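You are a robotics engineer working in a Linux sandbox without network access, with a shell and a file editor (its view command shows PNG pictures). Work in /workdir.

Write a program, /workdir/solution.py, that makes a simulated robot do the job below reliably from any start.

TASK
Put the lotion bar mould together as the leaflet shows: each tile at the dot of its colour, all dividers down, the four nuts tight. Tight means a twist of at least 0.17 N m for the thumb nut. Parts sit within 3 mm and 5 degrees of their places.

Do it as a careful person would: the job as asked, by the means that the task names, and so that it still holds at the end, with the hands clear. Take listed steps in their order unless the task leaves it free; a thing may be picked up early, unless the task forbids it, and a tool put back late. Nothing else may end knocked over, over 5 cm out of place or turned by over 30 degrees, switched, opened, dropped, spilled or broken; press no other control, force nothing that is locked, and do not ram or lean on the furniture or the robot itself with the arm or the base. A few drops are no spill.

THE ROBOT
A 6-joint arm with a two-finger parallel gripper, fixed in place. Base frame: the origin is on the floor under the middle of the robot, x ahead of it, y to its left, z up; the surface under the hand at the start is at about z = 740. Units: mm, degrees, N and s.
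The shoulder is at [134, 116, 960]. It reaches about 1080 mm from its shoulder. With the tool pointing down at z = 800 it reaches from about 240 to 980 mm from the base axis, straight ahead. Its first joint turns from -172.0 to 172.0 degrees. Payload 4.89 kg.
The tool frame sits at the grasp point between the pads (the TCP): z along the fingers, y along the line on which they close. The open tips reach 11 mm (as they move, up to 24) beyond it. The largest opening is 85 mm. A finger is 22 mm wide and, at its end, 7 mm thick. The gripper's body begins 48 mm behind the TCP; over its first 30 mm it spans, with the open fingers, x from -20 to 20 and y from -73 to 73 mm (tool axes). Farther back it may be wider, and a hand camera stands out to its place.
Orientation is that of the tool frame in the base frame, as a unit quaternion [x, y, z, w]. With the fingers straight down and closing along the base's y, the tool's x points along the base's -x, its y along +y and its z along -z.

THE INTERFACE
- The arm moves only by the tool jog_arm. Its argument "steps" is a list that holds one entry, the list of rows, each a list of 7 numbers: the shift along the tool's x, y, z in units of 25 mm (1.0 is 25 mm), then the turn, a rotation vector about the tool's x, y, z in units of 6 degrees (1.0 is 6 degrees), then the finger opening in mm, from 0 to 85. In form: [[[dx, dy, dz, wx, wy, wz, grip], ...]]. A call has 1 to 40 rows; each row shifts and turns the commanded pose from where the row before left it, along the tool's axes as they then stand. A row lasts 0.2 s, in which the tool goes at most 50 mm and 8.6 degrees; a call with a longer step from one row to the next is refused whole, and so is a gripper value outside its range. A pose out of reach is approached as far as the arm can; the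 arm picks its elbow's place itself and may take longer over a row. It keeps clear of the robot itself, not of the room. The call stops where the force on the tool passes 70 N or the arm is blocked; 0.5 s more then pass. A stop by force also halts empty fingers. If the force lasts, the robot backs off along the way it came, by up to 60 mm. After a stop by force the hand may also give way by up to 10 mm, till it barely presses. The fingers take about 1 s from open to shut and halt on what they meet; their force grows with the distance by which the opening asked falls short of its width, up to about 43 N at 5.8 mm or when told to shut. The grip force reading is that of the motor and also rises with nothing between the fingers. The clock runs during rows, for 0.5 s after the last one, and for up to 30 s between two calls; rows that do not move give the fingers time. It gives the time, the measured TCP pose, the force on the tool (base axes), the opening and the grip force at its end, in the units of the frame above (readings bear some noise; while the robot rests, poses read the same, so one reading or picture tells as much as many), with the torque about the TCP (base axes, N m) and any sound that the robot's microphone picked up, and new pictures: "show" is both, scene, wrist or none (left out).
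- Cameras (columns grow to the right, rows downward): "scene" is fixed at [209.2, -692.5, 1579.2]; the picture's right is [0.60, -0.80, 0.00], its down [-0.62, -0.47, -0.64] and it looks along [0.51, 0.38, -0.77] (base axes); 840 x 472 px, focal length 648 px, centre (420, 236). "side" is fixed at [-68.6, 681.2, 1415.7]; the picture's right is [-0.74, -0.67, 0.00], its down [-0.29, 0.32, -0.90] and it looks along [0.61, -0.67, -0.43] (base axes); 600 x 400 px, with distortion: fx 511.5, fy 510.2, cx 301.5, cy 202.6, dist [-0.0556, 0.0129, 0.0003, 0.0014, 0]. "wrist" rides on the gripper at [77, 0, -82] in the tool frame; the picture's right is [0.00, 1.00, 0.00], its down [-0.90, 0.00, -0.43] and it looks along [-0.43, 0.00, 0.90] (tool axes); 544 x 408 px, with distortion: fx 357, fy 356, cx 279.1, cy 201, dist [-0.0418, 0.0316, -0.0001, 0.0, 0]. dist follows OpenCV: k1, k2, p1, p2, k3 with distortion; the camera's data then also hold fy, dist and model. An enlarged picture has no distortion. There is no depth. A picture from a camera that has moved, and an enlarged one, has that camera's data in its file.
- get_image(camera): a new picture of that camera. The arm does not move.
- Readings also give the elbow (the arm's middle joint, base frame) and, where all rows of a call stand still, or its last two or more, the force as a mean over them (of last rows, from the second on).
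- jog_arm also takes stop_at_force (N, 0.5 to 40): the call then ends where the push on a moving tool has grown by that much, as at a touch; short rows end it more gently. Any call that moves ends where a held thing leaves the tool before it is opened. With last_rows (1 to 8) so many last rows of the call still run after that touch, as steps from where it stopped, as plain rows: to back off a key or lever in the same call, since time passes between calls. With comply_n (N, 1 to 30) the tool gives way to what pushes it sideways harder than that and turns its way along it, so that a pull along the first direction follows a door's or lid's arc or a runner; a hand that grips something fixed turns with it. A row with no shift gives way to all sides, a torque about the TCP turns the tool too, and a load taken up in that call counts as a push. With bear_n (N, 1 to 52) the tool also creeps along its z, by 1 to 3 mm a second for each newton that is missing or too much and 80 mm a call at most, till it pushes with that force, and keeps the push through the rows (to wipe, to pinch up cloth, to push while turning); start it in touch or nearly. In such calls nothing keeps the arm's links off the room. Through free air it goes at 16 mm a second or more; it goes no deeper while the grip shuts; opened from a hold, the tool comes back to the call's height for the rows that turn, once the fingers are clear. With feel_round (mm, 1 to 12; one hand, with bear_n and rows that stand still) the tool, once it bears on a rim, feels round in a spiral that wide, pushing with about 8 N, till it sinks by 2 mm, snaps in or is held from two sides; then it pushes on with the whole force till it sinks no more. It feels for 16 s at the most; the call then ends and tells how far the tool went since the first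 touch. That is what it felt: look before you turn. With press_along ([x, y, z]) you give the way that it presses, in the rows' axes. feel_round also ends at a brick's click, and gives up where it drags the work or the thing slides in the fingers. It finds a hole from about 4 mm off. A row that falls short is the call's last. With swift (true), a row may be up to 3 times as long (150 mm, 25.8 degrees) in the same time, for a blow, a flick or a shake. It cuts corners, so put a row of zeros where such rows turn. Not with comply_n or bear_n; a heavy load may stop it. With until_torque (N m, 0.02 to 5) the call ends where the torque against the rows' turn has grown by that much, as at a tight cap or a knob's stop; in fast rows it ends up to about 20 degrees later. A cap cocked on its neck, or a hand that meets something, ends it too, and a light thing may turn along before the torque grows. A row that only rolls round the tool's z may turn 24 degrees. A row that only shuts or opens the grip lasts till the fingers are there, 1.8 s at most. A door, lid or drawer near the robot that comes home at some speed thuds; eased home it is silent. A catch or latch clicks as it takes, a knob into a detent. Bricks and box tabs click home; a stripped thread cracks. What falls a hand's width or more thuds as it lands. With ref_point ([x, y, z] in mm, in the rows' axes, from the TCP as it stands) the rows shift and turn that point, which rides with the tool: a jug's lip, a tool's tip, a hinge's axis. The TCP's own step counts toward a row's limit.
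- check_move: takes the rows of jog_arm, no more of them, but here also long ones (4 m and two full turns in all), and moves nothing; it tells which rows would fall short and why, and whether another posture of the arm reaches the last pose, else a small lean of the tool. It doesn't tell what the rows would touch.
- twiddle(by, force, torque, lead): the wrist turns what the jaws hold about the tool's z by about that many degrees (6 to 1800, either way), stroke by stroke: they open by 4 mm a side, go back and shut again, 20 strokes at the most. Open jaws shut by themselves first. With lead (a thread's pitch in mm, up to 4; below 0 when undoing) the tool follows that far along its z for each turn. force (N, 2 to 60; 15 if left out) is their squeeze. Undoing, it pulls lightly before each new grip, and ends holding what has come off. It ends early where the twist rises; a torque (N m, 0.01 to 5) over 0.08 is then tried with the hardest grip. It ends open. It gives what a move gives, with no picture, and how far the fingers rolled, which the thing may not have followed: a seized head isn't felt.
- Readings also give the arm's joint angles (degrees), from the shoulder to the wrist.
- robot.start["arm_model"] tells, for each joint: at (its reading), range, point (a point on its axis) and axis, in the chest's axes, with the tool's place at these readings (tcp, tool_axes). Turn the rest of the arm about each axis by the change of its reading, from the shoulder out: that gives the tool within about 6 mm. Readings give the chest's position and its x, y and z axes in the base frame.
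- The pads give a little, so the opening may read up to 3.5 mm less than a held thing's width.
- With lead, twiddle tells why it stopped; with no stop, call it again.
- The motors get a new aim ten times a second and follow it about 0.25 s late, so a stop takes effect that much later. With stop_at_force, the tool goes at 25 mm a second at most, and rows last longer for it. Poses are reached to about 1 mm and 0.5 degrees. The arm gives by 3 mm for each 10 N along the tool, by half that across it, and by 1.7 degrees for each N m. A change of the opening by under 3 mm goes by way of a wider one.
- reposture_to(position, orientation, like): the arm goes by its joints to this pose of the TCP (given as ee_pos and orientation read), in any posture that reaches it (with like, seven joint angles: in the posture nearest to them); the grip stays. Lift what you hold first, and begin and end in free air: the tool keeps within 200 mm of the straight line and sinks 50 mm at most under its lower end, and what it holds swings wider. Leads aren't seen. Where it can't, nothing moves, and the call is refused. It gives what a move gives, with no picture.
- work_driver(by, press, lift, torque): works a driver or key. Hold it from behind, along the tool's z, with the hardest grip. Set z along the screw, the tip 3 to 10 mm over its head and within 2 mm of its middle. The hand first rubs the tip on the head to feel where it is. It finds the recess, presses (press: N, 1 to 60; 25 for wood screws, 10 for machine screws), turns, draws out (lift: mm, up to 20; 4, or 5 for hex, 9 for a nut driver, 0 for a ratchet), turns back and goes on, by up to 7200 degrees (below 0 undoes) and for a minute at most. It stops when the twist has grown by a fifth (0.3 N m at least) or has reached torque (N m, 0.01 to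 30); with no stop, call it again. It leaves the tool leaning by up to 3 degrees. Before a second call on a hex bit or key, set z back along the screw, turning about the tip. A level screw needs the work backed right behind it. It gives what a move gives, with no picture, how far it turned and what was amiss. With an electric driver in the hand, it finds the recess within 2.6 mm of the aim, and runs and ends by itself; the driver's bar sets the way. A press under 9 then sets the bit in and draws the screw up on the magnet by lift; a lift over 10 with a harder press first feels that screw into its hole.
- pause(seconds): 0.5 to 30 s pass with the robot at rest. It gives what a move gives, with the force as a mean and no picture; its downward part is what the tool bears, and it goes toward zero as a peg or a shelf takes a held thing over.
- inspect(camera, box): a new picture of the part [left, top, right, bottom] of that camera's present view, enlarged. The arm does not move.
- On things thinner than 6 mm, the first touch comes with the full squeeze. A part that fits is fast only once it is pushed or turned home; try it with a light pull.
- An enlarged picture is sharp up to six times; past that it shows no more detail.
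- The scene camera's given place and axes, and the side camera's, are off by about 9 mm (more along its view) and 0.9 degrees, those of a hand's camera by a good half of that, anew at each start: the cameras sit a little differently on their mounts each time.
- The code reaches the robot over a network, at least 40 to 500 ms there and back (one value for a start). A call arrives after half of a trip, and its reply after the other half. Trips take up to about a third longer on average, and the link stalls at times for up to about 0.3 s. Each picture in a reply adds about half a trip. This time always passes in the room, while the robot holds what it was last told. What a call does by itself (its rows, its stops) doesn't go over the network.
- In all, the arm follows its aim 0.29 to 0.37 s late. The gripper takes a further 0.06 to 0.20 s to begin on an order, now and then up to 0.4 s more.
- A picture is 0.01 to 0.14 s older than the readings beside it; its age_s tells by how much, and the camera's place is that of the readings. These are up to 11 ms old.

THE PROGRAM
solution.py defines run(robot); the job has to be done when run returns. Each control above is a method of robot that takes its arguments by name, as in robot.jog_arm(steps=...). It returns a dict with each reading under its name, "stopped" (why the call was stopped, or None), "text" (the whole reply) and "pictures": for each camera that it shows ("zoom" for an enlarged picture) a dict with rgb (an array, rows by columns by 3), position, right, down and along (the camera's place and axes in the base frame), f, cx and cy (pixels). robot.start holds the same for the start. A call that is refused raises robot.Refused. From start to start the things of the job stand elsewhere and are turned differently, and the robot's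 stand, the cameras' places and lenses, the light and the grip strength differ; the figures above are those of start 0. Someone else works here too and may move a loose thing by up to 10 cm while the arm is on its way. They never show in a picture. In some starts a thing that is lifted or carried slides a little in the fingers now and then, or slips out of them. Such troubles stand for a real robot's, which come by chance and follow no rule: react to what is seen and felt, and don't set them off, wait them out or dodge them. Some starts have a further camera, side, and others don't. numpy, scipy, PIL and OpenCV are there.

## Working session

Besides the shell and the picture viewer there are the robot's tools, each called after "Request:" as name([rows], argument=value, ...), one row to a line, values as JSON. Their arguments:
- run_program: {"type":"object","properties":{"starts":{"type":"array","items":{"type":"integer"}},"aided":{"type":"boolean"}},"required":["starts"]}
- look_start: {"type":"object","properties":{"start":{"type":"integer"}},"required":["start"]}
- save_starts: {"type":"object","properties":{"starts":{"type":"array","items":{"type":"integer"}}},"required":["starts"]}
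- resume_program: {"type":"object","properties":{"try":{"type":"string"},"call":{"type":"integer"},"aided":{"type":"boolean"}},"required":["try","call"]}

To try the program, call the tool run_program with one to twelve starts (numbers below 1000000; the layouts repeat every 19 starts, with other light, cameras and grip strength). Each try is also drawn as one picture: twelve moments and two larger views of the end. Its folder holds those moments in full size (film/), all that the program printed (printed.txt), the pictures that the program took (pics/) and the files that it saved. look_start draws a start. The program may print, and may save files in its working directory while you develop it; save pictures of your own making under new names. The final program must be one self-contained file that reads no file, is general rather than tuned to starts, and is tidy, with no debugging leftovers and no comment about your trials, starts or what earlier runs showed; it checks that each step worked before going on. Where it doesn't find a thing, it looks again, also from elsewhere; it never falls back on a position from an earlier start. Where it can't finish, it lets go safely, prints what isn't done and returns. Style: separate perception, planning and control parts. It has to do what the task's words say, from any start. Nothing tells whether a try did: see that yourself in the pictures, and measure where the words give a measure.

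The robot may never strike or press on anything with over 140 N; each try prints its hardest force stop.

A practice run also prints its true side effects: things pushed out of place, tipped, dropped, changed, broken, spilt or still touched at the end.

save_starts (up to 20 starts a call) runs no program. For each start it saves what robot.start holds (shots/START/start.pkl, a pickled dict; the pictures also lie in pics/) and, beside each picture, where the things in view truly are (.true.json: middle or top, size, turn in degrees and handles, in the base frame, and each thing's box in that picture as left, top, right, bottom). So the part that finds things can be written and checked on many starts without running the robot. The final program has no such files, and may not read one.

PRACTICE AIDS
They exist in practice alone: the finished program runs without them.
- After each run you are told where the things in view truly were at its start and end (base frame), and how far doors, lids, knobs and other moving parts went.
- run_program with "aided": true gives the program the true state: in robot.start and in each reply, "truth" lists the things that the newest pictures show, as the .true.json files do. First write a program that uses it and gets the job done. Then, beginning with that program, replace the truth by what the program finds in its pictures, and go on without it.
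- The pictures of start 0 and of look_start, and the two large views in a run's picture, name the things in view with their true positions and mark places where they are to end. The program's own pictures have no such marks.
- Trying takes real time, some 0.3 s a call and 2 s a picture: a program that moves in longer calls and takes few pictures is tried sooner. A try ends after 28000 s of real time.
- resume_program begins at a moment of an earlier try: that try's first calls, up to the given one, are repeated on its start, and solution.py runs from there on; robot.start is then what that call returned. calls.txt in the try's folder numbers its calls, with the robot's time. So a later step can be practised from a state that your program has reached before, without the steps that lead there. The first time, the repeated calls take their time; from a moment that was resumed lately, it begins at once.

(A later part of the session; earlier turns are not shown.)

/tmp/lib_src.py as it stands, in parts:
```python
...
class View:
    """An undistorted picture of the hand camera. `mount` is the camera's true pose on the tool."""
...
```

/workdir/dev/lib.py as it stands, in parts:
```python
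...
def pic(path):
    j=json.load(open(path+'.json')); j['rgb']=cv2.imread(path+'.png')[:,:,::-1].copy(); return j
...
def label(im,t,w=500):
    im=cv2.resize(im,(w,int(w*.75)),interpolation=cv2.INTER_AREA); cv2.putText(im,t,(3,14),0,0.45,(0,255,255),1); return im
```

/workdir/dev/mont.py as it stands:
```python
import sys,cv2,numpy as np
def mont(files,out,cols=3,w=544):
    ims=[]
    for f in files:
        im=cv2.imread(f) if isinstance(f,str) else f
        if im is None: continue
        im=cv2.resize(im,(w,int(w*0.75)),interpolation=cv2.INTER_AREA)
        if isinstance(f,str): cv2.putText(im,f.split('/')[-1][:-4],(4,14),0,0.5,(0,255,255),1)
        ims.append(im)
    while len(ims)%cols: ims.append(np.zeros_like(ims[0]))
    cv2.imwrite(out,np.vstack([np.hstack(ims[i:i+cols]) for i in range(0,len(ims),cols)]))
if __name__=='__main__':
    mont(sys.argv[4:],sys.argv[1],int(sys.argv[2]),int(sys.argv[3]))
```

```bash
cd /workdir/runs; sed -n 427,503p 015_start43/log.txt | cut -c1-230
```

```text
== divider 1 0
    jog 15 [ 608.8 -368.1  901.3] err [ 0.9 -0.3  1.1] 0.3 F [-0.8, 0.3, -0.3] w 84.7 t 755.0   
    p075 bias [ 1.15  0.23 -0.16]
    jog 16 [ 707.6 -427.9  922.1] err [-0.7 -0.6 -0.3] 0.3 F [-1.0, -1.0, -0.3] w 84.7 t 760.3   
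    p076 bias [ 0.59  0.36 -0.36]
  review False white [ 689.6 -486.4  772.2] ('divider', array([ 688.6, -485.9,  772.2]), array([0., 0.])) 0.87
  review False white [ 684.2 -448.6  772.2] ('divider', array([ 684. , -448.2,  772.2]), array([0., 0.])) 0.86
  review True white [ 679.7 -411.   772.2] ('divider', array([ 679.4, -410.5,  772.2]), array([0., 0.])) 0.91
found white [ 771. -791.  765.] ('divider', array([ 732., -803.,  763.])) 0.09
  pick [ 679.4 -410.5  772.2] w 5.0 23.0 [-0.   0.  30.9] lean 0 to [ 583. -290.  772.]
    jog 14 [ 679.4 -410.5  853.1] err [ 0.3 -0.3 -0.5] 0.3 F [0.7, -0.4, -0.4] w 23.2 t 770.4   
    p077 bias [ 0.83  0.37 -0.48]
  before [-0.07  0.05  0.  ] [ 0.   -0.   -0.13] 0.87
    jog 3 [ 679.3 -410.5  838.1] err [ 0.4 -0.3 -0.6] 0.3 F [0.1, -1.5, -0.2] w 23.2 t 772.7 {'stop_at_force': 8}  
    jog 9 [ 679.3 -410.5  803.1] err [ 0.2  0.5 -0.4] 0.3 F [-0.4, 0.3, 0.5] w 23.2 t 775.6 {'stop_at_force': 8}  
    jog 2 [ 679.3 -410.4  803. ] err [ 0.2  0.4 -0.2] 0.6 F [-0.6, -0.5, -0.4] w 5.0 t 777.4   
    jog 4 [ 679.4 -410.3  819. ] err [-0.2 -0.1 -0.6] 0.5 F [0.8, 0.3, -0.5] w 4.9 t 779.2 {'stop_at_force': 30}  
    jog 16 [ 583.7 -290.1  846.7] err [-0.7 -0.2  2. ] 0.2 F [-0.7, 0.5, -0.2] w 4.9 t 784.1   
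    p078 bias [ 0.95  0.61 -0.54]
  in hand firm [0.2  0.36 0.02] [-0.03  0.01  0.09] 0.84
  in hand slid [2.72 0.24 0.49] [0.07 3.69 0.13] 0.87
  track 3 0 [0.53 0.42] 0 [0.09 0.13]
  wall [0.05 0.2  0.  ] [-0.  0. -0.] 0.87
  wall [-0.02 -0.02  0.  ] [-0.    0.    0.03] 0.89
    jog 4 [ 584.5 -289.9  837.7] err [-0.6 -0.4  0. ] 0.3 F [0.5, -0.4, 0.3] w 4.9 t 787.1   
    jog 3 [ 584.5 -289.9  837.7] err [ 0.3 -0.1 -0.4] 0.3 F [-0.5, -0.2, -0.6] w 4.9 t 788.7   
    jog 21 [ 584.6 -289.9  797.2] err [ 0.1 -1.   8.2] 0.2 F [-0.9, 0.6, 1.2] w 4.9 t 793.6 {'stop_at_force': 6} stopped in row 20: the force on the tool changed by as much as was asked; the commanded pose now lies on the r 
  left 3.23 [ 0.28 -1.01]
    jog 10 [ 584.6 -289.9  805.5] err [-2.4 -1.4  0.1] 0.9 F [-0.9, 0.2, 1.2] w 5.3 t 800.6 {'bear_n': 8, 'press_along': [-0.0020159576648890376, -0.003991916169760436, 0.9999900002099955], 'feel_round': 3} stopped in row 10: it s
    jog 5 [ 582.2 -291.3  797.2] err [0.3 0.1 8.3] 0.1 F [0.3, 0.4, 0.4] w 4.8 t 802.2 {'stop_at_force': 6} stopped in row 3: the force on the tool changed by as much as was asked; the commanded pose now lies on the ro 
  left 3.33 [-1.92 -1.31]
    jog 10 [ 582.2 -291.3  805.6] err [ 0.7  0.  -0.4] 0.2 F [-1.7, 1.8, 9.2] w 4.8 t 805.3 {'bear_n': 8, 'press_along': [0.006007897865736284, -0.0039879322051525135, 0.9999740004419927], 'comply_n': 2}  
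    jog 4 [ 582.9 -291.3  797.2] err [0. 0. 8.] 0.0 F [0.7, 1.4, 0.8] w 5.4 t 806.9 {'stop_at_force': 6} stopped in row 4: the force on the tool changed by as much as was asked; the commanded pose now lies on the ro 
  left 3.03 [-1.52 -1.41]
    jog 9 [ 582.9 -291.3  846.7] err [-0.5  0.4  0.1] 0.0 F [0.0, -0.2, 0.2] w 4.9 t 809.7 {'stop_at_force': 30}  
    p079 bias [ 0.5   0.47 -0.42]
  in hand firm [ 0.02  0.05 -0.02] [-0.05 -0.06  0.04] 0.8
  in hand slid [1.49 0.02 1.24] [-0.07  2.72  0.06] 0.85
  track 3 0 [-0.51 -0.05] 0 [0.11 0.15]
  wall [ 0.52 -0.36  0.  ] [ 0.    0.   -0.03] 0.87
  wall [-0.49 -0.53 -0.  ] [ 0.    0.   -0.18] 0.78
    jog 4 [ 583.8 -290.4  837.7] err [-0.4  0.6  0.1] 0.2 F [-0.2, 0.1, 0.6] w 4.9 t 812.6   
    jog 21 [ 583.7 -290.1  797.2] err [-0.3 -0.9  8.6] 0.1 F [0.6, -0.4, 0.5] w 4.9 t 817.5 {'stop_at_force': 6} stopped in row 20: the force on the tool changed by as much as was asked; the commanded pose now lies on the r 
  left 3.56 [-0.45 -0.63]
    jog 10 [ 583.7 -290.1  805.8] err [-0.8 -1.4 -0.7] 0.2 F [-0.9, 0.1, 7.6] w 4.9 t 835.1 {'bear_n': 8, 'press_along': [-0.001993978066241272, 0.0020059779342427243, 0.9999960000439999], 'feel_round': 3}  ['the tool went since t
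    jog 4 [ 582.9 -291.5  797.2] err [0.1 0.  8. ] 0.5 F [0.2, 0.9, -0.4] w 5.2 t 836.6 {'stop_at_force': 6} stopped in row 3: the force on the tool changed by as much as was asked; the commanded pose now lies on the ro 
  left 2.96 [-0.85 -1.13]
    jog 10 [ 582.9 -291.5  805.2] err [ 0.3  0.  -0.1] 0.6 F [-2.3, 3.3, 6.7] w 5.2 t 839.6 {'bear_n': 8, 'press_along': [3.999980000100001e-06, -0.003999980000100001, 0.9999920000400002], 'comply_n': 2}  
    jog 4 [ 583.2 -291.5  797.2] err [-0.1  0.1  7.9] 0.0 F [-0.1, -0.4, 1.0] w 5.2 t 841.1 {'stop_at_force': 6} stopped in row 3: the force on the tool changed by as much as was asked; the commanded pose now lies on the ro 
  left 2.86 [-0.75 -1.03]
    jog 9 [ 583.2 -291.5  846.7] err [-0.6 -0.2  0.1] 0.2 F [-0.7, 0.6, -0.3] w 5.1 t 844.0 {'stop_at_force': 30}  
    p080 bias [ 0.97  0.21 -0.43]
  in hand firm [0.24 0.01 0.02] [-0.05 -0.14  0.03] 0.8
  in hand slid [ 1.21 -0.01  1.1 ] [-0.06  2.17  0.03] 0.86
  track 3 0 [ 0.19 -0.25] 0 [0.14 0.1 ]
  wall [-0.16 -0.3  -0.  ] [ 0.    0.   -0.03] 0.86
  wall [ 0.   -0.36 -0.  ] [ 0.    0.   -0.08] 0.86
    jog 4 [ 584.2 -291.   837.7] err [-0.3 -0.6  0. ] 0.3 F [0.1, 0.2, -0.3] w 5.1 t 846.9   
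    jog 21 [ 584.  -291.3  797.2] err [-0.2 -0.3  7.7] 0.2 F [0.4, -0.6, 0.5] w 5.1 t 852.0 {'stop_at_force': 6} stopped in row 21: the force on the tool changed by as much as was asked; the commanded pose now lies on the r 
  left 2.74 [-0.32 -0.62]
    jog 10 [ 584.  -291.3  805. ] err [-2.2  0.2 -0.2] 1.0 F [1.3, -0.8, 1.1] w 5.1 t 860.2 {'bear_n': 8, 'press_along': [-3.999980000100001e-06, -0.0019999900000500005, 0.9999980000100004], 'feel_round': 3} stopped in row 10: it 
    jog 4 [ 581.9 -291.1  797.2] err [ 0.1 -0.1  7.4] 0.2 F [0.7, -0.1, 0.0] w 4.7 t 861.9 {'stop_at_force': 6} stopped in row 4: the force on the tool changed by as much as was asked; the commanded pose now lies on the ro 
  left 2.44 [-2.22 -0.22]
    jog 10 [ 581.9 -291.1  804.7] err [ 0.4  0.1 -0.3] 0.3 F [0.2, 0.1, 9.8] w 4.7 t 865.0 {'bear_n': 8, 'press_along': [0.005985646846836039, 0.002041879529107783, 0.9999800011799307], 'comply_n': 2}  
    jog 4 [ 582.3 -291.   797.2] err [ 0.1 -0.2  7.2] 0.1 F [0.0, 0.0, 0.0] w 4.7 t 866.6 {'stop_at_force': 6} stopped in row 4: the force on the tool changed by as much as was asked; the commanded pose now lies on the ro 
  left 2.24 [-1.82 -0.22]
    jog 9 [ 582.3 -291.   846.7] err [-0.1 -0.4 -0.5] 0.6 F [0.1, -0.6, 0.1] w 4.7 t 869.4 {'stop_at_force': 30}  
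!! it does not go in
    jog 18 [ 423.7 -158.7  813.8] err [0.4 0.3 0.1] 0.3 F [0.8, 1.0, -0.2] w 4.7 t 874.9   
    p081 bias [ 0.71  0.31 -0.53]
  in hand firm [-0.19 -0.08 -0.01] [-0.03 -0.03 -0.  ] 0.89
  in hand slid [ 0.41 -0.07  1.35] [-0.06  2.03 -0.02] 0.88
    jog 4 [ 423.7 -158.5  801.8] err [-0.8  0.6  1. ] 0.2 F [-1.4, 1.1, 0.2] w 4.7 t 877.5   
    jog 3 [ 423.7 -158.5  801.8] err [-0.2 -0.4  0.6] 0.2 F [-0.1, -1.3, 0.2] w 4.7 t 879.1   
    jog 17 [ 423.7 -158.5  785.8] err [-0.7  0.3 10.9] 0.2 F [0.2, 1.0, -0.4] w 4.7 t 881.5 {'stop_at_force': 3} stopped in row 8: the force on the tool changed by as much as was asked; the commanded pose now lies on the ro 
    jog 2 [ 423.6 -158.6  796.8] err [-0.5  0.5  0. ] 0.1 F [-0.4, -0.4, -0.2] w 16.7 t 883.4   
    jog 11 [ 423.8 -158.8  846.8] err [-0.4  0.3 -0.8] 0.1 F [-0.7, 0.0, 0.3] w 16.7 t 886.6 {'stop_at_force': 20}  
```

```bash
cd /workdir/runs; sed -n 451,500p 015_start52/log.txt | cut -c1-210
```

```text
== divider 3 0
    jog 20 [ 815.2 -494.5  918.3] err [ 0.1 -0.2 -1.3] 0.1 F [0.6, 0.4, 0.0] w 84.9 t 684.8   
    p079 bias [ 0.12 -0.01 -1.25]
    jog 20 [ 757.5 -511.   918.3] err [0.6 0.2 0. ] 0.1 F [-0.1, 0.0, 0.4] w 84.9 t 690.2   
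    p080 bias [-1.05 -0.71 -1.19]
  review False white [ 792.6 -574.9  772.2] ('divider', array([ 792.4, -575.1,  772.2]), array([0., 0.])) 0.78
  review False white [ 789.  -612.9  772.2] ('divider', array([ 789. , -612.9,  772.2]), array([0., 0.])) 0.77
  review True white [ 796.2 -537.2  772.2] ('divider', array([ 795.9, -537.2,  772.2]), array([0., 0.])) 0.76
found white [ 511. -817.  765.] ('divider', array([ 495., -857.,  763.])) 0.09
found white [ 766. -822.  765.] ('divider', array([ 776., -857.,  763.])) 0.19
  pick [ 795.9 -537.2  772.2] w 5.0 23.0 [-10.    0.   27.9] lean 0 to [ 684. -268.  772.]
    jog 12 [ 786.  -536.3  850.1] err [0.1 0.  0. ] 0.3 F [-0.9, -0.4, 0.2] w 23.5 t 700.5   
    p081 bias [-1.63 -0.87 -0.95]
  before [0.2  0.31 0.  ] [-0.01  0.    0.14] 0.87
    jog 4 [ 786.2 -536.   835.1] err [-0.4  0.3 -0.1] 0.3 F [-0.7, 1.3, 0.4] w 23.5 t 702.5 {'stop_at_force': 8}  
    jog 9 [ 786.2 -536.   800.1] err [ 0.4 -0.3 -0. ] 0.3 F [0.2, -0.1, -0.3] w 23.5 t 705.1 {'stop_at_force': 8}  
    jog 2 [ 786.3 -536.   800.1] err [ 0.3 -0.2 -0. ] 0.3 F [-0.4, 0.3, -0.2] w 5.2 t 707.0   
    jog 4 [ 786.3 -536.1  816.1] err [ 0.4 -0.2  0.2] 0.2 F [0.0, 0.1, 2.8] w 5.1 t 708.6 {'stop_at_force': 30}  
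    jog 22 [ 674.1 -267.5  843.9] err [-0.5 -0.  -0.7] 0.1 F [-1.0, 0.5, -1.4] w 4.4 t 714.5   
    p082 bias [-1.24 -1.42 -0.85]
  in hand firm [-0.05  0.05 -0.01] [-0.02 -0.    0.01] 0.53
  in hand slid [3.08 0.05 9.23] [-0.11 -2.04  0.02] 0.75
  track 5 0 [-0.19 -0.01] 0.04 [0.1  0.23]
  wall [ 0.11 -0.04 -0.  ] [-0.   -0.   -0.01] 0.79
  wall [-0.33  0.12 -0.  ] [ 0.    0.   -0.08] 0.83
    jog 4 [ 678.2 -267.5  844.3] err [-0.6  0.3 -0.9] 0.4 F [-0.4, -0.5, 0.0] w 4.4 t 718.0   
    jog 21 [ 677.8 -267.3  803.8] err [-0.5 -0.2 12.6] 0.2 F [-0.5, -0.1, 0.2] w 4.4 t 722.1 {'stop_at_force': 6} stopped in row 17: the force on the tool changed by as much as was asked; the commanded pose now
  left 7.56 [-0.79 -0.06]
    jog 10 [ 677.8 -267.3  816.3] err [-2.7 -2.4 -1.4] 1.1 F [-2.6, 13.1, 8.3] w 5.2 t 739.5 {'bear_n': 8, 'press_along': [-0.029977756117067805, 0.0022093924170853013, 0.999548124265827], 'feel_round': 3}  ['t
    jog 6 [ 675.2 -269.7  803.8] err [ 0.1  0.  11.3] 0.1 F [0.1, 1.1, 0.2] w 5.2 t 740.9 {'stop_at_force': 6} stopped in row 4: the force on the tool changed by as much as was asked; the commanded pose now lie
  left 6.26 [-2.89 -2.26]
    jog 10 [ 675.2 -269.7  815. ] err [ 0.3  0.2 -0.1] 0.2 F [-0.1, 0.9, 8.9] w 4.8 t 743.7 {'bear_n': 8, 'press_along': [-0.020013598368195818, -0.007959044914610249, 0.9997680278366597], 'comply_n': 2}  
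    jog 6 [ 675.5 -269.5  803.8] err [ 0.1 -0.1 11.3] 0.2 F [0.0, 0.3, 0.1] w 4.8 t 745.0 {'stop_at_force': 6} stopped in row 3: the force on the tool changed by as much as was asked; the commanded pose now lie
  left 6.26 [-2.59 -2.16]
    jog 8 [ 675.5 -269.5  853.3] err [-0.4 -0.1 -0.4] 0.2 F [-0.7, 0.2, -0.2] w 4.8 t 747.4 {'stop_at_force': 30}  
    p083 bias [-1.61 -1.34 -1.3 ]
  in hand firm [-0.1   0.28 -0.02] [-0.05  0.01  0.03] 0.57
  in hand slid [ 0.04  0.31 -1.22] [-0.16 -0.87  0.09] 0.6
  track 5 0 [-0.34 -0.07] 0.02 [0.05 0.4 ]
  wall [-0.03 -0.24 -0.  ] [-0.   -0.   -0.01] 0.74
  wall [-0.5  -0.27 -0.  ] [-0.  0.  0.] 0.72
    jog 4 [ 677.4 -268.   844.3] err [-0.3 -0.3  0. ] 0.3 F [-1.1, -0.8, 0.2] w 4.8 t 749.8   
    jog 21 [ 677.3 -268.2  803.8] err [-0.3 -0.1 11.8] 0.2 F [-0.4, -0.1, 0.8] w 4.8 t 754.0 {'stop_at_force': 6} stopped in row 18: the force on the tool changed by as much as was asked; the commanded pose now
  left 6.82 [-0.45 -0.3 ]
    jog 10 [ 677.3 -268.2  815.6] err [-3.7  0.2 -1.2] 1.5 F [-1.0, 0.0, 10.0] w 4.8 t 771.4 {'bear_n': 8, 'press_along': [-0.03999740120843809, -0.001679219163089164, 0.9991983727566683], 'feel_round': 3}  ['t
    jog 6 [ 673.6 -268.   803.8] err [ 0.  -0.1 10.7] 0.1 F [-0.1, 0.0, 0.2] w 4.8 t 772.9 {'stop_at_force': 6} stopped in row 4: the force on the tool changed by as much as was asked; the commanded pose now li
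  left 5.72 [-3.85 -0.1 ]
    jog 10 [ 673.6 -268.   814.5] err [0.5 0.1 0. ] 0.1 F [-1.3, 0.4, 9.1] w 4.8 t 775.7 {'bear_n': 8, 'press_along': [-0.02201190578552389, 0.015975028644672092, 0.9996300688072018], 'comply_n': 2}  
    jog 6 [ 674.1 -267.9  803.8] err [ 0.   0.1 10.8] 0.0 F [0.2, -0.8, 0.2] w 4.8 t 777.1 {'stop_at_force': 6} stopped in row 4: the force on the tool changed by as much as was asked; the commanded pose now li
  left 5.82 [-3.35  0.2 ]
```

```bash
cd /workdir/dev; cat > vh.py <<'EOF'
import sys
from lib import *
def load(path):
    j=pic(path); v=View(j,np.array(j['mount']),j['white'],j['w']); return j,v
if __name__=='__main__':
    ims=[]
    for a in sys.argv[2:]:
        j,v=load('/workdir/runs/'+a)
        im=(255*np.clip(v.raw[:,:,::-1],0,1)**0.8).astype(np.uint8)
        ims.append(label(im,a,640))
    while len(ims)%2: ims.append(ims[0]*0)
    cv2.imwrite(sys.argv[1],np.vstack([np.hstack(ims[i:i+2]) for i in range(0,len(ims),2)]))
EOF
export OMP_NUM_THREADS=1; python3 vh.py /tmp/a.png 015_start43/p078 015_start52/p082 015_start52/p083 015_start52/p076; grep -n "in hand" ../runs/015_start52/log.txt | sed -n 1,60p | cut -c1-120 | tail -42
```

```text
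130:  in hand firm [1.3  0.   0.13] [ 0.   -0.31 -0.01] 0.57
131:  in hand slid [-0.27  0.06  3.39] [ 0.02  0.   -0.02] 0.95
171:  in hand firm [-0.19  0.06  0.02] [-0.01 -0.08  0.01] 0.86
172:  in hand slid [-0.52  0.08  0.61] [-0.05 -1.33  0.05] 0.92
208:  in hand firm [-0.13 -0.    0.1 ] [-0.01 -0.1   0.01] 0.89
209:  in hand slid [-0.72  0.08  0.99] [-0.04 -0.89  0.02] 0.93
273:  in hand firm [0.24 0.04 0.04] [-0.    0.22  0.  ] 0.87
274:  in hand slid [0.01 0.09 0.61] [ 0.   -1.88 -0.01] 0.96
307:  in hand firm [-0.21  0.01  0.02] [-0.02 -0.2   0.02] 0.86
308:  in hand slid [-0.54  0.07  0.56] [-0.08 -1.53  0.12] 0.94
337:  in hand firm [0.01 0.06 0.06] [0.03 0.12 0.17] 0.93
338:  in hand slid [-0.02  0.04  0.16] [0.05 0.12 0.19] 0.93
368:  in hand firm [0.15 0.01 0.03] [ 0.03 -0.03 -0.02] 0.38
369:  in hand slid [-1.25 -0.01  4.83] [ 0.03 -0.57  0.05] 0.9
401:  in hand firm [0.1  0.14 0.01] [0.02 0.02 0.05] 0.63
402:  in hand slid [ 0.78  0.03 -1.04] [0.1  1.16 0.04] 0.63
435:  in hand firm [ 0.05  0.24 -0.01] [-0.03 -0.01  0.05] 0.6
436:  in hand slid [ 1.44  0.05 -0.5 ] [0.05 1.76 0.03] 0.68
471:  in hand firm [-0.05  0.05 -0.01] [-0.02 -0.    0.01] 0.53
472:  in hand slid [3.08 0.05 9.23] [-0.11 -2.04  0.02] 0.75
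487:  in hand firm [-0.1   0.28 -0.02] [-0.05  0.01  0.03] 0.57
488:  in hand slid [ 0.04  0.31 -1.22] [-0.16 -0.87  0.09] 0.6
503:  in hand firm [-0.08  0.01 -0.01] [-0.04  0.   -0.02] 0.65
504:  in hand slid [-0.24  0.   -0.79] [-0.11 -1.14 -0.03] 0.69
521:  in hand firm [-0.1   0.23 -0.01] [-0.05  0.02  0.01] 0.53
522:  in hand slid [-2.91  0.37  7.05] [-0.16 -1.48  0.11] 0.64
552:  in hand firm [-0.07  0.19 -0.02] [0.05 0.05 0.06] 0.76
553:  in hand slid [ 1.13  0.04 -1.41] [0.13 0.34 0.06] 0.78
609:  in hand firm [ 0.05  0.07 -0.02] [0.03 0.   0.06] 0.64
610:  in hand slid [ 2.66 -0.06 -0.28] [ 0.09 -2.62  0.04] 0.86
625:  in hand firm [-0.02  0.04  0.02] [-0.04 -0.11  0.02] 0.82
626:  in hand slid [-0.36  0.06  0.82] [-0.05 -0.12  0.06] 0.84
641:  in hand firm [ 0.15 -0.06  0.  ] [ 0.   -0.02  0.  ] 0.74
642:  in hand slid [ 0.01 -0.09 -1.52] [-0.01 -1.63 -0.01] 0.81
659:  in hand firm [-0.14  0.01  0.  ] [-0.03  0.02 -0.03] 0.51
660:  in hand slid [-6.84  0.2  -0.27] [ 0.04 -9.67  0.07] 0.77
695:  in hand firm [-0.11  0.07 -0.  ] [0.04 0.19 0.05] 0.75
696:  in hand slid [0.27 0.02 0.5 ] [0.13 1.67 0.06] 0.85
728:  in hand firm [-0.47  0.07 -0.06] [0.06 0.15 0.02] 0.73
729:  in hand slid [ 0.75  0.01 -1.75] [0.05 1.11 0.02] 0.8
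825:  in hand firm [0.01 0.15 0.01] [-0.01  0.06  0.03] 0.68
826:  in hand slid [ 0.59  0.03 -1.03] [0.04 1.12 0.04] 0.63
```

View /tmp/a.png

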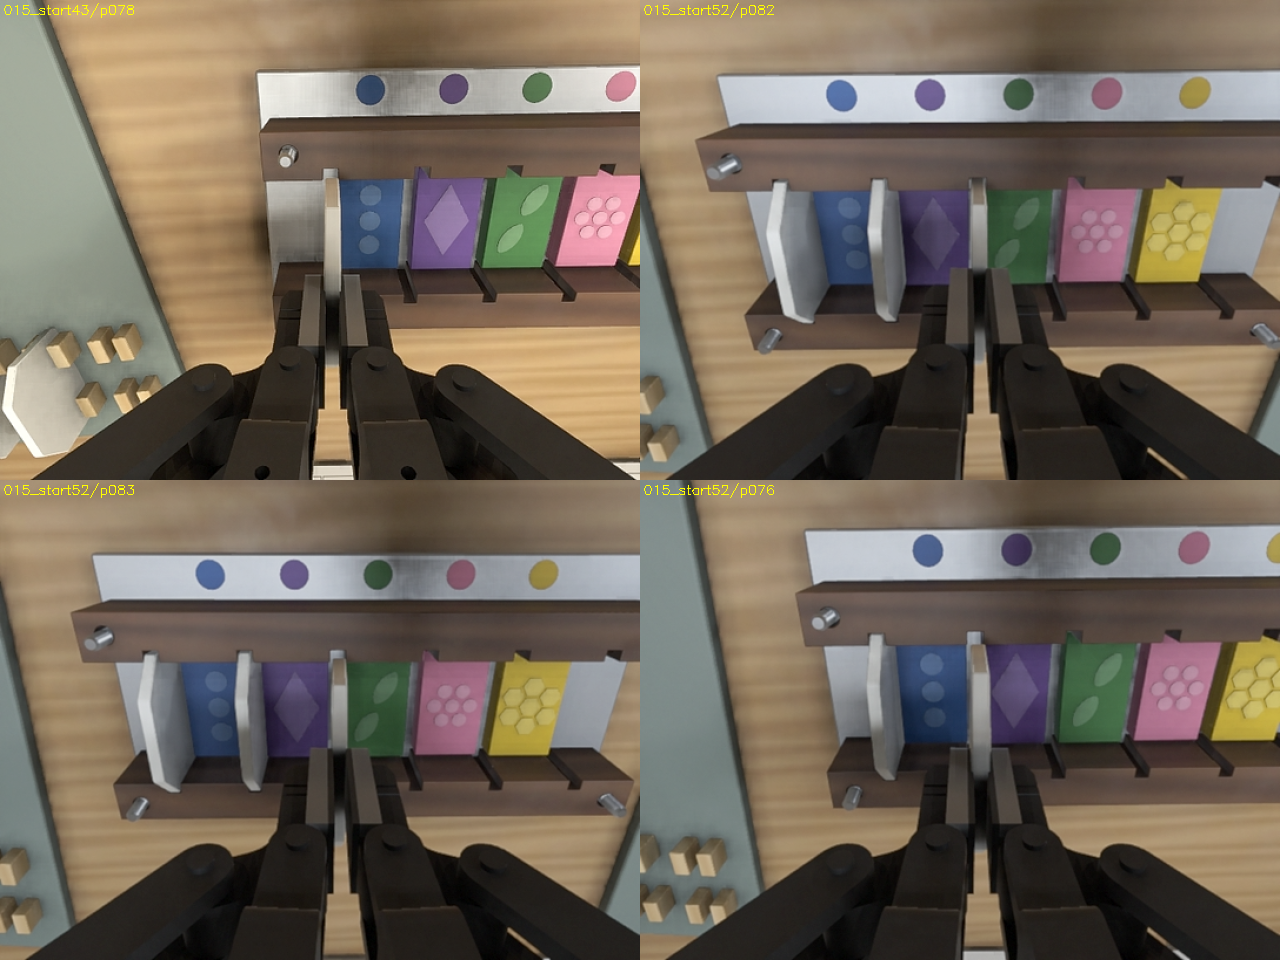

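```bash
cd /workdir/runs; awk '/== nut 1 0/{f=1} f' 015_start44/log.txt | grep -v "^found\|review False" | cut -c1-330 | head -75
```

```text
== nut 1 0
    jog 15 [627.9 137.1 876.1] err [-0.3 -0.5  0.1] 0.2 F [0.6, -0.3, -0.1] w 84.9 t 974.2   
    p093 bias [-0.54 -0.42 -0.01]
    jog 16 [725.7 158.5 889. ] err [ 1.4 -0.5 -1.1] 0.3 F [-0.2, 0.3, 0.7] w 84.9 t 979.7   
    p094 bias [-0.74 -0.3  -0.17]
  review True yellow [692.  151.1 761.7] ('nut', array([692.3, 151.2, 761.7]), array([0., 0.])) 0.69
  pick [692.3 151.2 761.7] w 25.0 43.0 [-0.   0.  26.7] lean 0 to [ 645. -308.  800.]
    jog 10 [692.3 151.2 838.4] err [ 0.9 -0.3 -0.5] 0.4 F [-0.2, 0.2, -0.3] w 43.0 t 986.8   
    p095 bias [-0.6  -0.42 -0.18]
  before [ 0.31 -0.24  0.02] [ 0.   -0.    0.02] 0.77
    jog 3 [692.6 150.9 823.4] err [-0.7 -0.3 -1.1] 0.3 F [-0.3, 0.0, -0.2] w 43.0 t 989.3 {'stop_at_force': 8}  
    jog 9 [692.6 150.9 788.4] err [ 0.3 -1.1 -0.5] 0.4 F [-0.6, 0.8, -0.8] w 43.0 t 992.2 {'stop_at_force': 8}  
    jog 2 [692.7 150.7 788.3] err [ 0.1 -0.8 -0.6] 0.3 F [-0.2, -0.1, -0.5] w 24.2 t 994.3   
    jog 4 [692.7 150.6 804.1] err [-1.9 -0.7 -0.2] 0.3 F [-0.5, 0.2, -0.5] w 24.2 t 996.1 {'stop_at_force': 30}  
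    jog 39 [ 645.1 -308.4  849.3] err [ 0.3  1.8 -1.6] 0.3 F [-0.3, 0.4, -0.2] w 24.2 t 1005.8   
    p096 bias [-0.71 -0.36 -0.22]
  in hand firm [-0.35 -0.38 -0.04] [-0.05 -0.03  0.  ] 0.75
  in hand slid [-0.38 -0.38 -0.03] [-0.14 -0.16  0.  ] 0.76
  track 3 0 [-0.69 -0.12] 0 [0.46 0.04]
    jog 4 [ 644.  -308.1  840.3] err [0.7 0.  0.3] 0.3 F [0.3, 0.0, 0.3] w 24.2 t 1008.6   
    jog 10 [ 644.4 -308.1  820.8] err [0.2 0.2 5. ] 0.1 F [1.2, 0.1, 0.1] w 24.2 t 1011.5 {'stop_at_force': 6} stopped in row 10: the force on the tool changed by as much as was asked; the commanded pose now lies on the r 
  left 0.03 [0.56 0.23]
    twiddle [ 644.8 -308.3  822.3] w 37.2 t 1076.9 ['fingers rolled: 1090.0', 'strokes: 7']
    jog 2 [ 644.2 -308.5  823.1] err [-0.5 -0.1 -0.2] 0.3 F [-0.3, 0.1, -0.9] w 37.2 t 1078.3   
    twiddle [ 643.7 -307.7  821.2] w 36.1 t 1141.5 ['fingers rolled: 900.0', 'strokes: 6']
    jog 2 [ 644.2 -308.5  823.1] err [ 0.8 -0.9  0.2] 0.2 F [-0.1, 0.0, 0.6] w 36.1 t 1143.0   
    twiddle [ 644.2 -307.5  825.7] w 36.1 t 1178.8 ['fingers rolled: 207.0', 'strokes: 4', 'stopped: it turns too hard, or the strokes slip, at about 0.22 N m']
    jog 2 [ 644.2 -308.5  823.1] err [-1.2  0.2 -0.9] 0.4 F [0.0, 0.4, -0.5] w 36.1 t 1180.3   
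    twiddle [ 643.1 -307.   827.1] w 35.6 t 1216.8 ['fingers rolled: 207.0', 'strokes: 4', 'stopped: it turns too hard, or the strokes slip, at about 0.22 N m']
    jog 2 [ 644.2 -308.5  823.1] err [0.4 0.2 0.2] 0.1 F [-0.7, 0.0, -0.3] w 35.6 t 1218.2   
    twiddle [ 644.6 -308.2  830.3] w 35.7 t 1252.8 ['fingers rolled: 151.0', 'strokes: 4', 'stopped: it turns too hard, or the strokes slip, at about 0.22 N m']
    jog 2 [ 644.2 -308.5  823.1] err [0.1 0.4 0. ] 0.3 F [-0.9, 0.8, -0.1] w 35.7 t 1254.3   
    twiddle [ 643.9 -307.9  830.2] w 35.7 t 1290.0 ['fingers rolled: 158.0', 'strokes: 4', 'stopped: it turns too hard, or the strokes slip, at about 0.23 N m']
    jog 2 [ 644.2 -308.5  823.1] err [ 1.1 -0.9  0.3] 0.1 F [0.2, 0.6, 0.7] w 35.7 t 1291.5   
!! the nut does not get tight
    jog 10 [ 644.4 -308.7  873.2] err [-0.9 -0.1  0.2] 0.0 F [0.8, 0.9, 0.1] w 35.7 t 1294.7 {'stop_at_force': 20}  
== nut 1 1
    jog 18 [ 578.5 -307.8  914.3] err [ 0.3  0.1 -0.1] 0.2 F [-0.4, 1.0, -0.1] w 85.4 t 1300.7   
    p097 bias [-0.43 -0.29 -0.03]
    jog 16 [ 678.7 -308.8  927.2] err [0.3 1.7 0.2] 0.3 F [0.5, 0.7, -0.1] w 85.4 t 1306.3   
    p098 bias [-0.79 -0.84 -0.3 ]
  stamp 0.6
  review True yellow [ 644.2 -308.5  799.9] ('nut', array([ 644.2, -308.5,  794.1]), array([0.2, 0. ])) 0.66
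  pick [ 644.2 -308.5  794.1] w 25.0 43.0 [-0.   0.  26.7] lean 0 to [ 644. -308.  800.]
    jog 14 [ 644.  -308.5  870.8] err [ 0.5 -0.4  0.1] 0.3 F [-0.4, 0.2, 0.0] w 43.9 t 1314.1   
    p099 bias [-0.61 -0.61 -0.15]
  before [-0.14  0.21  0.  ] [0.   0.   0.04] 0.77
    jog 4 [ 643.9 -308.3  855.8] err [-0.5 -0.4  0.3] 0.2 F [-0.1, 0.3, -0.3] w 43.9 t 1316.8 {'stop_at_force': 8}  
    jog 9 [ 644.  -308.3  820.8] err [-0.1 -1.  -0.8] 0.2 F [0.3, 0.6, 0.3] w 43.9 t 1319.6 {'stop_at_force': 8}  
    jog 2 [ 644.  -308.5  820.6] err [ 0.7 -0.3 -0.3] 0.2 F [1.2, 1.9, 1.1] w 24.7 t 1321.5   
    jog 4 [ 644.1 -308.6  836.6] err [-0.5 -1.9  3.6] 0.3 F [0.5, -0.6, 0.5] w 0.0 t 1323.7 {'stop_at_force': 30} stopped in row 4: the held thing left the tool; the commanded pose is now the measured one 
!! a move ended early: stopped in row 4: the held thing left the tool; the commanded pose is now the measured one
    jog 11 [ 643.2 -310.3  890.1] err [ 0.2  0.8 -1.8] 0.0 F [0.2, 0.7, -0.3] w 0.0 t 1327.0 {'stop_at_force': 20}  
    jog 12 [ 479.5 -231.3  953.2] err [-1.3 -0.6 -0.3] 0.2 F [0.5, -0.1, 0.3] w 84.9 t 1331.0   
    p100 bias [-0.53 -0.65 -0.05]
    jog 16 [ 663.4 -319.9 1019.6] err [ 1.5  0.2 -0.5] 0.3 F [0.2, -0.3, 0.4] w 84.9 t 1336.5   
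    p101 bias [-0.73 -0.61 -0.28]
== nut 1 2
    jog 18 [568.2 164.  876.1] err [0.6 1.4 1.1] 0.3 F [-0.5, -0.2, 0.2] w 84.9 t 1344.6   
    p102 bias [-0.37 -0.61 -0.12]
    jog 15 [666.3 143.9 889. ] err [-0.8 -0.9 -0.9] 0.2 F [0.3, 0.5, 0.0] w 84.9 t 1349.9   
    p103 bias [-0.47 -0.58 -0.31]
  review True yellow [632.5 150.8 761.7] ('nut', array([632.3, 150.9, 761.7]), array([0., 0.])) 0.67
  pick [632.3 150.9 761.7] w 25.0 43.0 [-0.   0.  26.7] lean 0 to [ 644. -308.  800.]
    jog 9 [632.3 150.9 838.4] err [ 1.7 -1.1 -0.1] 0.3 F [-0.4, 0.1, 0.4] w 42.7 t 1355.5   
    p104 bias [-0.49 -0.76 -0.08]
  before [ 0.2  -0.12  0.01] [ 0.   -0.    0.01] 0.78
    jog 4 [632.5 150.8 823.4] err [0.5 0.2 0.4] 0.4 F [0.1, -0.2, -0.5] w 42.7 t 1358.1 {'stop_at_force': 8}  
    jog 9 [632.5 150.8 788.4] err [0.6 0.3 0.9] 0.4 F [-0.4, -0.5, -0.5] w 42.7 t 1361.0 {'stop_at_force': 8}  
    jog 2 [632.7 150.9 788.5] err [0.4 0.4 0.8] 0.2 F [-0.3, 0.5, -0.1] w 23.9 t 1363.1   
    jog 4 [632.7 150.9 804.7] err [-0.8  0.9 -0.1] 0.2 F [-0.3, 0.5, -0.7] w 23.9 t 1365.0 {'stop_at_force': 30}  
    jog 39 [ 644.6 -308.5  851. ] err [-1.3 -1.   1. ] 0.1 F [0.4, -0.2, 0.2] w 23.9 t 1374.6   
    p105 bias [-0.7  -0.46 -0.5 ]
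  in hand firm [-0.33 -0.38 -0.07] [-0.01  0.08 -0.  ] 0.78
  in hand slid [-0.15 -0.36 -0.32] [-0.05  0.15 -0.  ] 0.78
```

```bash
cd /workdir/runs; awk '/== near wall 0/{f=1} /== divider 1 0/{f=0} f' 015_start46/log.txt | grep -v "^found\|review False" | cut -c1-200 | head -90
```

```text
== near wall 0
    jog 15 [600.9 137.3 951.1] err [-0.5  0.4  0.3] 0.3 F [0.0, 0.6, -0.1] w 85.3 t 444.9   
    p052 bias [-0.4  -0.14 -0.25]
    jog 15 [ 767.8  175.4 1000.5] err [ 0.2  0.2 -0.9] 0.2 F [0.7, 0.4, 0.2] w 85.3 t 449.4   
    p053 bias [-0.6  -0.1  -0.25]
  review True brown [742.5 169.6 769.2] ('wall', array([742.6, 172. , 765.2]), array([2.5, 0. ])) 0.45
  pick [742.6 172.  765.2] w 20.0 38.0 [-0.   0.  24.9] lean 2 to [544. -97. 765.]
    jog 10 [745.8 172.  840. ] err [-1.3 -0.7  0.5] 0.2 F [0.0, 0.6, -0.1] w 37.9 t 456.2   
    p054 bias [-0.78  0.02 -0.3 ]
  before [-0.35 -0.59 -0.  ] [0.   0.   0.53] 0.53
    jog 4 [744.8 171.4 825. ] err [ 0.8 -0.4 -0.5] 0.3 F [0.1, 1.0, 0.4] w 37.9 t 458.3 {'stop_at_force': 8}  
    jog 9 [743.3 171.4 790. ] err [ 1.3  0.1 -0.6] 0.3 F [-0.4, 0.0, 0.5] w 37.9 t 460.9 {'stop_at_force': 8}  
    jog 2 [743.6 171.4 789.9] err [ 1.  -0.  -0.2] 0.5 F [0.5, -0.3, 0.5] w 20.2 t 462.8   
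    jog 4 [743.7 171.4 805.8] err [ 0.4  0.1 -0.4] 0.3 F [-0.5, -0.4, -1.0] w 20.2 t 464.4 {'stop_at_force': 30}  
    jog 40 [511.8 -35.6 853.4] err [0.2 1.8 0. ] 0.3 F [0.3, 1.2, -0.7] w 20.2 t 474.3   
    jog 8 [544.3 -98.4 845.2] err [-0.7  0.6 -0.6] 0.3 F [-0.3, -0.6, -1.9] w 20.2 t 476.8   
    p055 bias [-0.63 -0.07 -0.32]
  in hand firm [-0.02  0.21  0.03] [0.02 0.02 0.04] 0.42
  in hand slid [-3.22  0.3  -0.14] [0.08 2.17 0.21] 0.58
  track none 0
    jog 4 [544.  -94.3 835.9] err [-0.3  0.4 -0.1] 0.2 F [0.1, 0.3, -0.7] w 20.2 t 480.4   
    jog 26 [543.8 -94.1 783.9] err [ 0.3  0.5 48.2] 0.2 F [0.7, -0.4, -0.1] w 20.2 t 482.1 {'stop_at_force': 6} stopped in row 5: the force on the tool changed by as much as was asked; the commanded p
  left 43.25 [0.11 0.7 ]
    jog 10 [543.8 -94.1 832.2] err [-0.1  3.1 -1.2] 0.9 F [-2.4, -0.8, 6.8] w 20.2 t 499.6 {'bear_n': 8, 'press_along': [0.036746089203361434, -0.0057597004955742305, 0.999308035982129], 'feel_round':
    jog 24 [543.7 -91.  783.9] err [ 0.   0.2 47. ] 0.2 F [-0.6, 0.0, 1.7] w 20.2 t 500.9 {'stop_at_force': 6} stopped in row 3: the force on the tool changed by as much as was asked; the commanded po
  left 42.05 [-0.29  3.5 ]
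    jog 10 [543.7 -91.  831. ] err [ 0.7  0.5 -0.2] 0.7 F [-1.0, -0.8, 8.2] w 20.2 t 503.7 {'bear_n': 8, 'press_along': [0.04523004938913441, 0.002955349823038935, 0.998972226110256], 'comply_n': 2}  
    jog 24 [544.4 -90.5 783.9] err [-0.1  0.2 46.8] 0.3 F [0.8, 0.4, 0.5] w 20.2 t 505.0 {'stop_at_force': 6} stopped in row 3: the force on the tool changed by as much as was asked; the commanded pos
  left 41.85 [0.31 4.  ]
    jog 3 [544.4 -90.5 844.9] err [-0.4  0.2 -0.1] 0.2 F [-0.3, -0.3, -0.5] w 20.2 t 506.4 {'stop_at_force': 30}  
    p056 bias [-0.78  0.04 -0.38]
  in hand firm [ 0.01 -0.16 -0.04] [-0.02  0.05 -0.03] 0.47
  in hand slid [-3.47 -0.09 -1.  ] [-0.02  1.09  0.12] 0.62
  track none 0
    jog 4 [544.1 -90.4 834.7] err [ 0.2 -0.4 -0.2] 0.2 F [-0.5, 0.1, -0.4] w 20.2 t 509.9   
    jog 26 [544.1 -90.6 782.7] err [ 0.1 -0.1 48.4] 0.2 F [-1.1, 0.2, 0.8] w 20.2 t 511.6 {'stop_at_force': 6} stopped in row 5: the force on the tool changed by as much as was asked; the commanded po
  left 43.45 [ 0.15 -0.25]
    jog 10 [544.1 -90.6 831.1] err [ 3.4 -0.8 -1.1] 0.6 F [-0.3, 2.3, 7.1] w 20.2 t 529.0 {'bear_n': 8, 'press_along': [0.05652328617062534, -0.0029864828667037213, 0.9983968144182759], 'feel_round': 
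    jog 24 [547.5 -91.4 782.7] err [-0.1  0.1 47.3] 0.2 F [-0.2, -0.6, 1.0] w 20.2 t 530.4 {'stop_at_force': 6} stopped in row 3: the force on the tool changed by as much as was asked; the commanded p
  left 42.35 [ 3.35 -0.85]
    jog 10 [547.5 -91.4 830. ] err [ 0.2 -0.1  0. ] 0.6 F [-0.8, 1.4, 9.0] w 20.2 t 533.2 {'bear_n': 8, 'press_along': [0.059349339985448515, 0.0029103003845754073, 0.9982330319093652], 'comply_n': 2}
    jog 24 [547.7 -91.5 782.7] err [-0.1  0.  47.3] 0.1 F [0.3, 0.8, -0.8] w 20.2 t 534.6 {'stop_at_force': 6} stopped in row 3: the force on the tool changed by as much as was asked; the commanded po
  left 42.35 [ 3.55 -1.05]
    jog 3 [547.7 -91.5 843.7] err [-0.3  0.2 -0.9] 0.2 F [-0.3, 0.7, -1.8] w 20.2 t 536.0 {'stop_at_force': 30}  
    p057 bias [-1.06 -0.03 -0.19]
  in hand firm [-0.1  -0.01 -0.1 ] [-0.    0.18  0.01] 0.56
  in hand slid [ 0.55 -0.01 -0.97] [ 0.    0.47 -0.01] 0.61
  track none 0
    jog 4 [544.1 -90.2 834.5] err [-0.4  0.5 -0. ] 0.2 F [0.0, -0.2, -0.4] w 20.2 t 538.3   
    jog 26 [543.8 -90.  782.5] err [ 0.3 -0.3 47.7] 0.1 F [0.4, -0.3, 0.9] w 20.2 t 540.1 {'stop_at_force': 6} stopped in row 5: the force on the tool changed by as much as was asked; the commanded po
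  left 42.67 [0.07 0.01]
    jog 10 [543.8 -90.  830.2] err [ 3.2  0.3 -1.5] 0.7 F [-0.3, 1.0, 6.3] w 20.2 t 557.5 {'bear_n': 8, 'press_along': [0.06217446745573959, 0.0028261121570790707, 0.9980612950549038], 'feel_round': 3
    jog 24 [547.  -89.6 782.5] err [ 0.3 -0.2 46.2] 0.2 F [0.0, 0.8, 0.7] w 20.2 t 558.8 {'stop_at_force': 6} stopped in row 3: the force on the tool changed by as much as was asked; the commanded pos
  left 41.17 [3.27 0.41]
    jog 10 [547.  -89.6 828.7] err [ 0.5 -0.4  0. ] 0.6 F [-1.3, 1.1, 8.0] w 20.2 t 561.6 {'bear_n': 8, 'press_along': [0.06073234178081713, 0.0073232179386860385, 0.998127222923431], 'comply_n': 2}  
    jog 24 [547.5 -90.  782.5] err [-0.1  0.1 46.2] 0.0 F [-1.5, 0.0, 1.5] w 20.2 t 563.1 {'stop_at_force': 6} stopped in row 3: the force on the tool changed by as much as was asked; the commanded po
  left 41.17 [3.37 0.31]
    jog 3 [547.5 -90.  843.5] err [-0.5 -0.1 -0.3] 0.1 F [0.0, -1.0, -1.1] w 20.2 t 564.5 {'stop_at_force': 30}  
!! it does not go in
    jog 38 [ 382.4 -105.2  799.2] err [-1.2  0.1  0.8] 0.4 F [0.0, -0.4, -1.0] w 20.2 t 573.9   
    p058 bias [-0.73  0.11 -0.2 ]
  in hand firm [-0.02  0.22 -0.04] [0.02 0.03 0.05] 0.44
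  in hand slid [ 0.95  0.03 -2.2 ] [ 0.    0.28 -0.03] 0.61
    jog 5 [ 382.5 -104.2  785.1] err [-0.2  0.3  0.8] 0.3 F [0.1, 0.1, -1.4] w 20.2 t 577.7   
    jog 17 [ 382.5 -104.2  769.1] err [ 0.  -0.1  7.8] 0.3 F [0.1, -0.5, -1.6] w 20.2 t 580.9 {'stop_at_force': 3} stopped in row 12: the force on the tool changed by as much as was asked; the command
    jog 2 [ 382.4 -104.1  776.9] err [ 0.1 -0.1  0. ] 0.4 F [0.1, -0.3, -0.4] w 32.4 t 582.5   
    jog 11 [ 382.5 -107.4  826.8] err [-0.2  0.1 -0.4] 0.3 F [-0.8, -0.2, 0.7] w 32.4 t 585.6 {'stop_at_force': 20}  
== near wall 1
    check would fall short: row 4, 5, 6 (row 4: the arm would meet the robot's body; short by 30.0 mm and 17.0 degrees; no clear posture reaches the last pose from here; it does with the tool turned b
    check would fall short: row 4, 5, 6 (row 4: the arm would meet the robot's body; short by 29.0 mm and 17.0 degrees; no clear posture reaches the last pose from here; it does with the tool turned b
    check would fall short: row 4, 5, 6 (row 4: the arm would meet the robot's body; short by 28.0 mm and 17.0 degrees; no clear posture reaches the last pose from here; it does with the tool turned b
    check would fall short: row 12, 13, 14 (row 12: the arm would meet the robot's body; short by 23.0 mm and 3.0 degrees; no clear posture reaches the last pose from here; it does with the tool turne
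!! no clear path was found
    jog 11 [ 382.6 -110.6  876.6] err [-0.1 -0.8 -0.9] 0.3 F [-1.1, 1.1, 0.0] w 32.4 t 589.8 {'stop_at_force': 20}  
== near wall 2
    jog 38 [355.5  44.4 937.9] err [ 0.1 -0.2  0.2] 0.3 F [-0.8, 0.1, 0.4] w 84.9 t 598.8   
    p059 bias [-0.78 -0.49 -0.34]
    jog 15 [ 402.1 -114.8  987.3] err [-0.1 -1.  -0.9] 0.2 F [-0.1, 1.2, -0.8] w 84.9 t 603.2   
    p060 bias [-0.77 -0.1  -0.02]
  review True brown [382.1 -98.3 756.1] ('wall', array([382.4, -90.5, 756.3]), array([0., 0.])) 0.89
  pick [382.4 -90.5 756.3] w 20.0 38.0 [-0.   0.  24.9] lean 0 to [544. -97. 765.]
    jog 14 [382.4 -90.5 831.1] err [-0.3 -0.3 -0.1] 0.5 F [-0.8, 0.4, 0.2] w 38.1 t 608.9   
    p061 bias [-0.95 -0.07 -0.71]
  before [-0.06 -0.06  0.  ] [-0.01  0.   -0.09] 0.95
    jog 3 [382.3 -90.6 816.1] err [0.2 0.2 0.6] 0.3 F [0.6, 0.0, 0.1] w 38.1 t 610.8 {'stop_at_force': 8}  
    jog 9 [382.3 -90.6 781.1] err [ 0.5  0.3 -0.2] 0.3 F [-0.1, -0.8, -0.3] w 38.1 t 613.4 {'stop_at_force': 8}  
    jog 2 [382.4 -90.5 781.1] err [0.4 0.3 0. ] 0.3 F [0.2, -0.7, 1.6] w 20.3 t 615.0   
    jog 4 [382.5 -90.5 797.1] err [ 0.4 -0.3  0.1] 0.3 F [-0.2, 0.7, -0.7] w 20.3 t 616.7 {'stop_at_force': 30}  
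    jog 15 [544.3 -96.9 845.4] err [ 0.2  0.7 -0.1] 0.2 F [0.6, 0.4, -0.8] w 20.3 t 620.8   
    p062 bias [-0.99 -0.13 -0.27]
```

```bash
cd /workdir/dev; export OMP_NUM_THREADS=1; python3 vh.py /tmp/a.png 015_start46/p052 015_start46/p053 015_start46/p054 015_start46/p055; grep -h "twiddle" ../runs/015_start*/log.txt | grep -o "stopped.*" | sort | uniq -c | sort -rn | head; grep -h twiddle ../runs/015_start56/log.txt | cut -c1-200 | head -6
```

```text
     23 stopped: the twist at the wrist rose to the torque asked for']
      3 stopped: it turns too hard, or the strokes slip, at about 0.22 N m']
      1 stopped: it turns too hard, or the strokes slip, at about 0.23 N m']
    twiddle [ 545.2 -305.7  823.1] w 36.5 t 859.0 ['fingers rolled: 1010.0', 'strokes: 7']
    twiddle [ 545.  -305.1  821.1] w 36.5 t 922.5 ['fingers rolled: 900.0', 'strokes: 6']
    twiddle [ 545.  -305.9  824.5] w 35.8 t 967.6 ['fingers rolled: 280.0', 'strokes: 5', 'stopped: the twist at the wrist rose to the torque asked for']
    twiddle [ 623.4 -304.7  824. ] w 35.9 t 1076.9 ['fingers rolled: 1090.0', 'strokes: 7']
    twiddle [ 623.2 -305.1  820.3] w 35.9 t 1140.8 ['fingers rolled: 900.0', 'strokes: 6']
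    twiddle [ 622.9 -305.   825.4] w 35.9 t 1177.2 ['fingers rolled: 208.0', 'strokes: 4', 'stopped: the twist at the wrist rose to the torque asked for']
```

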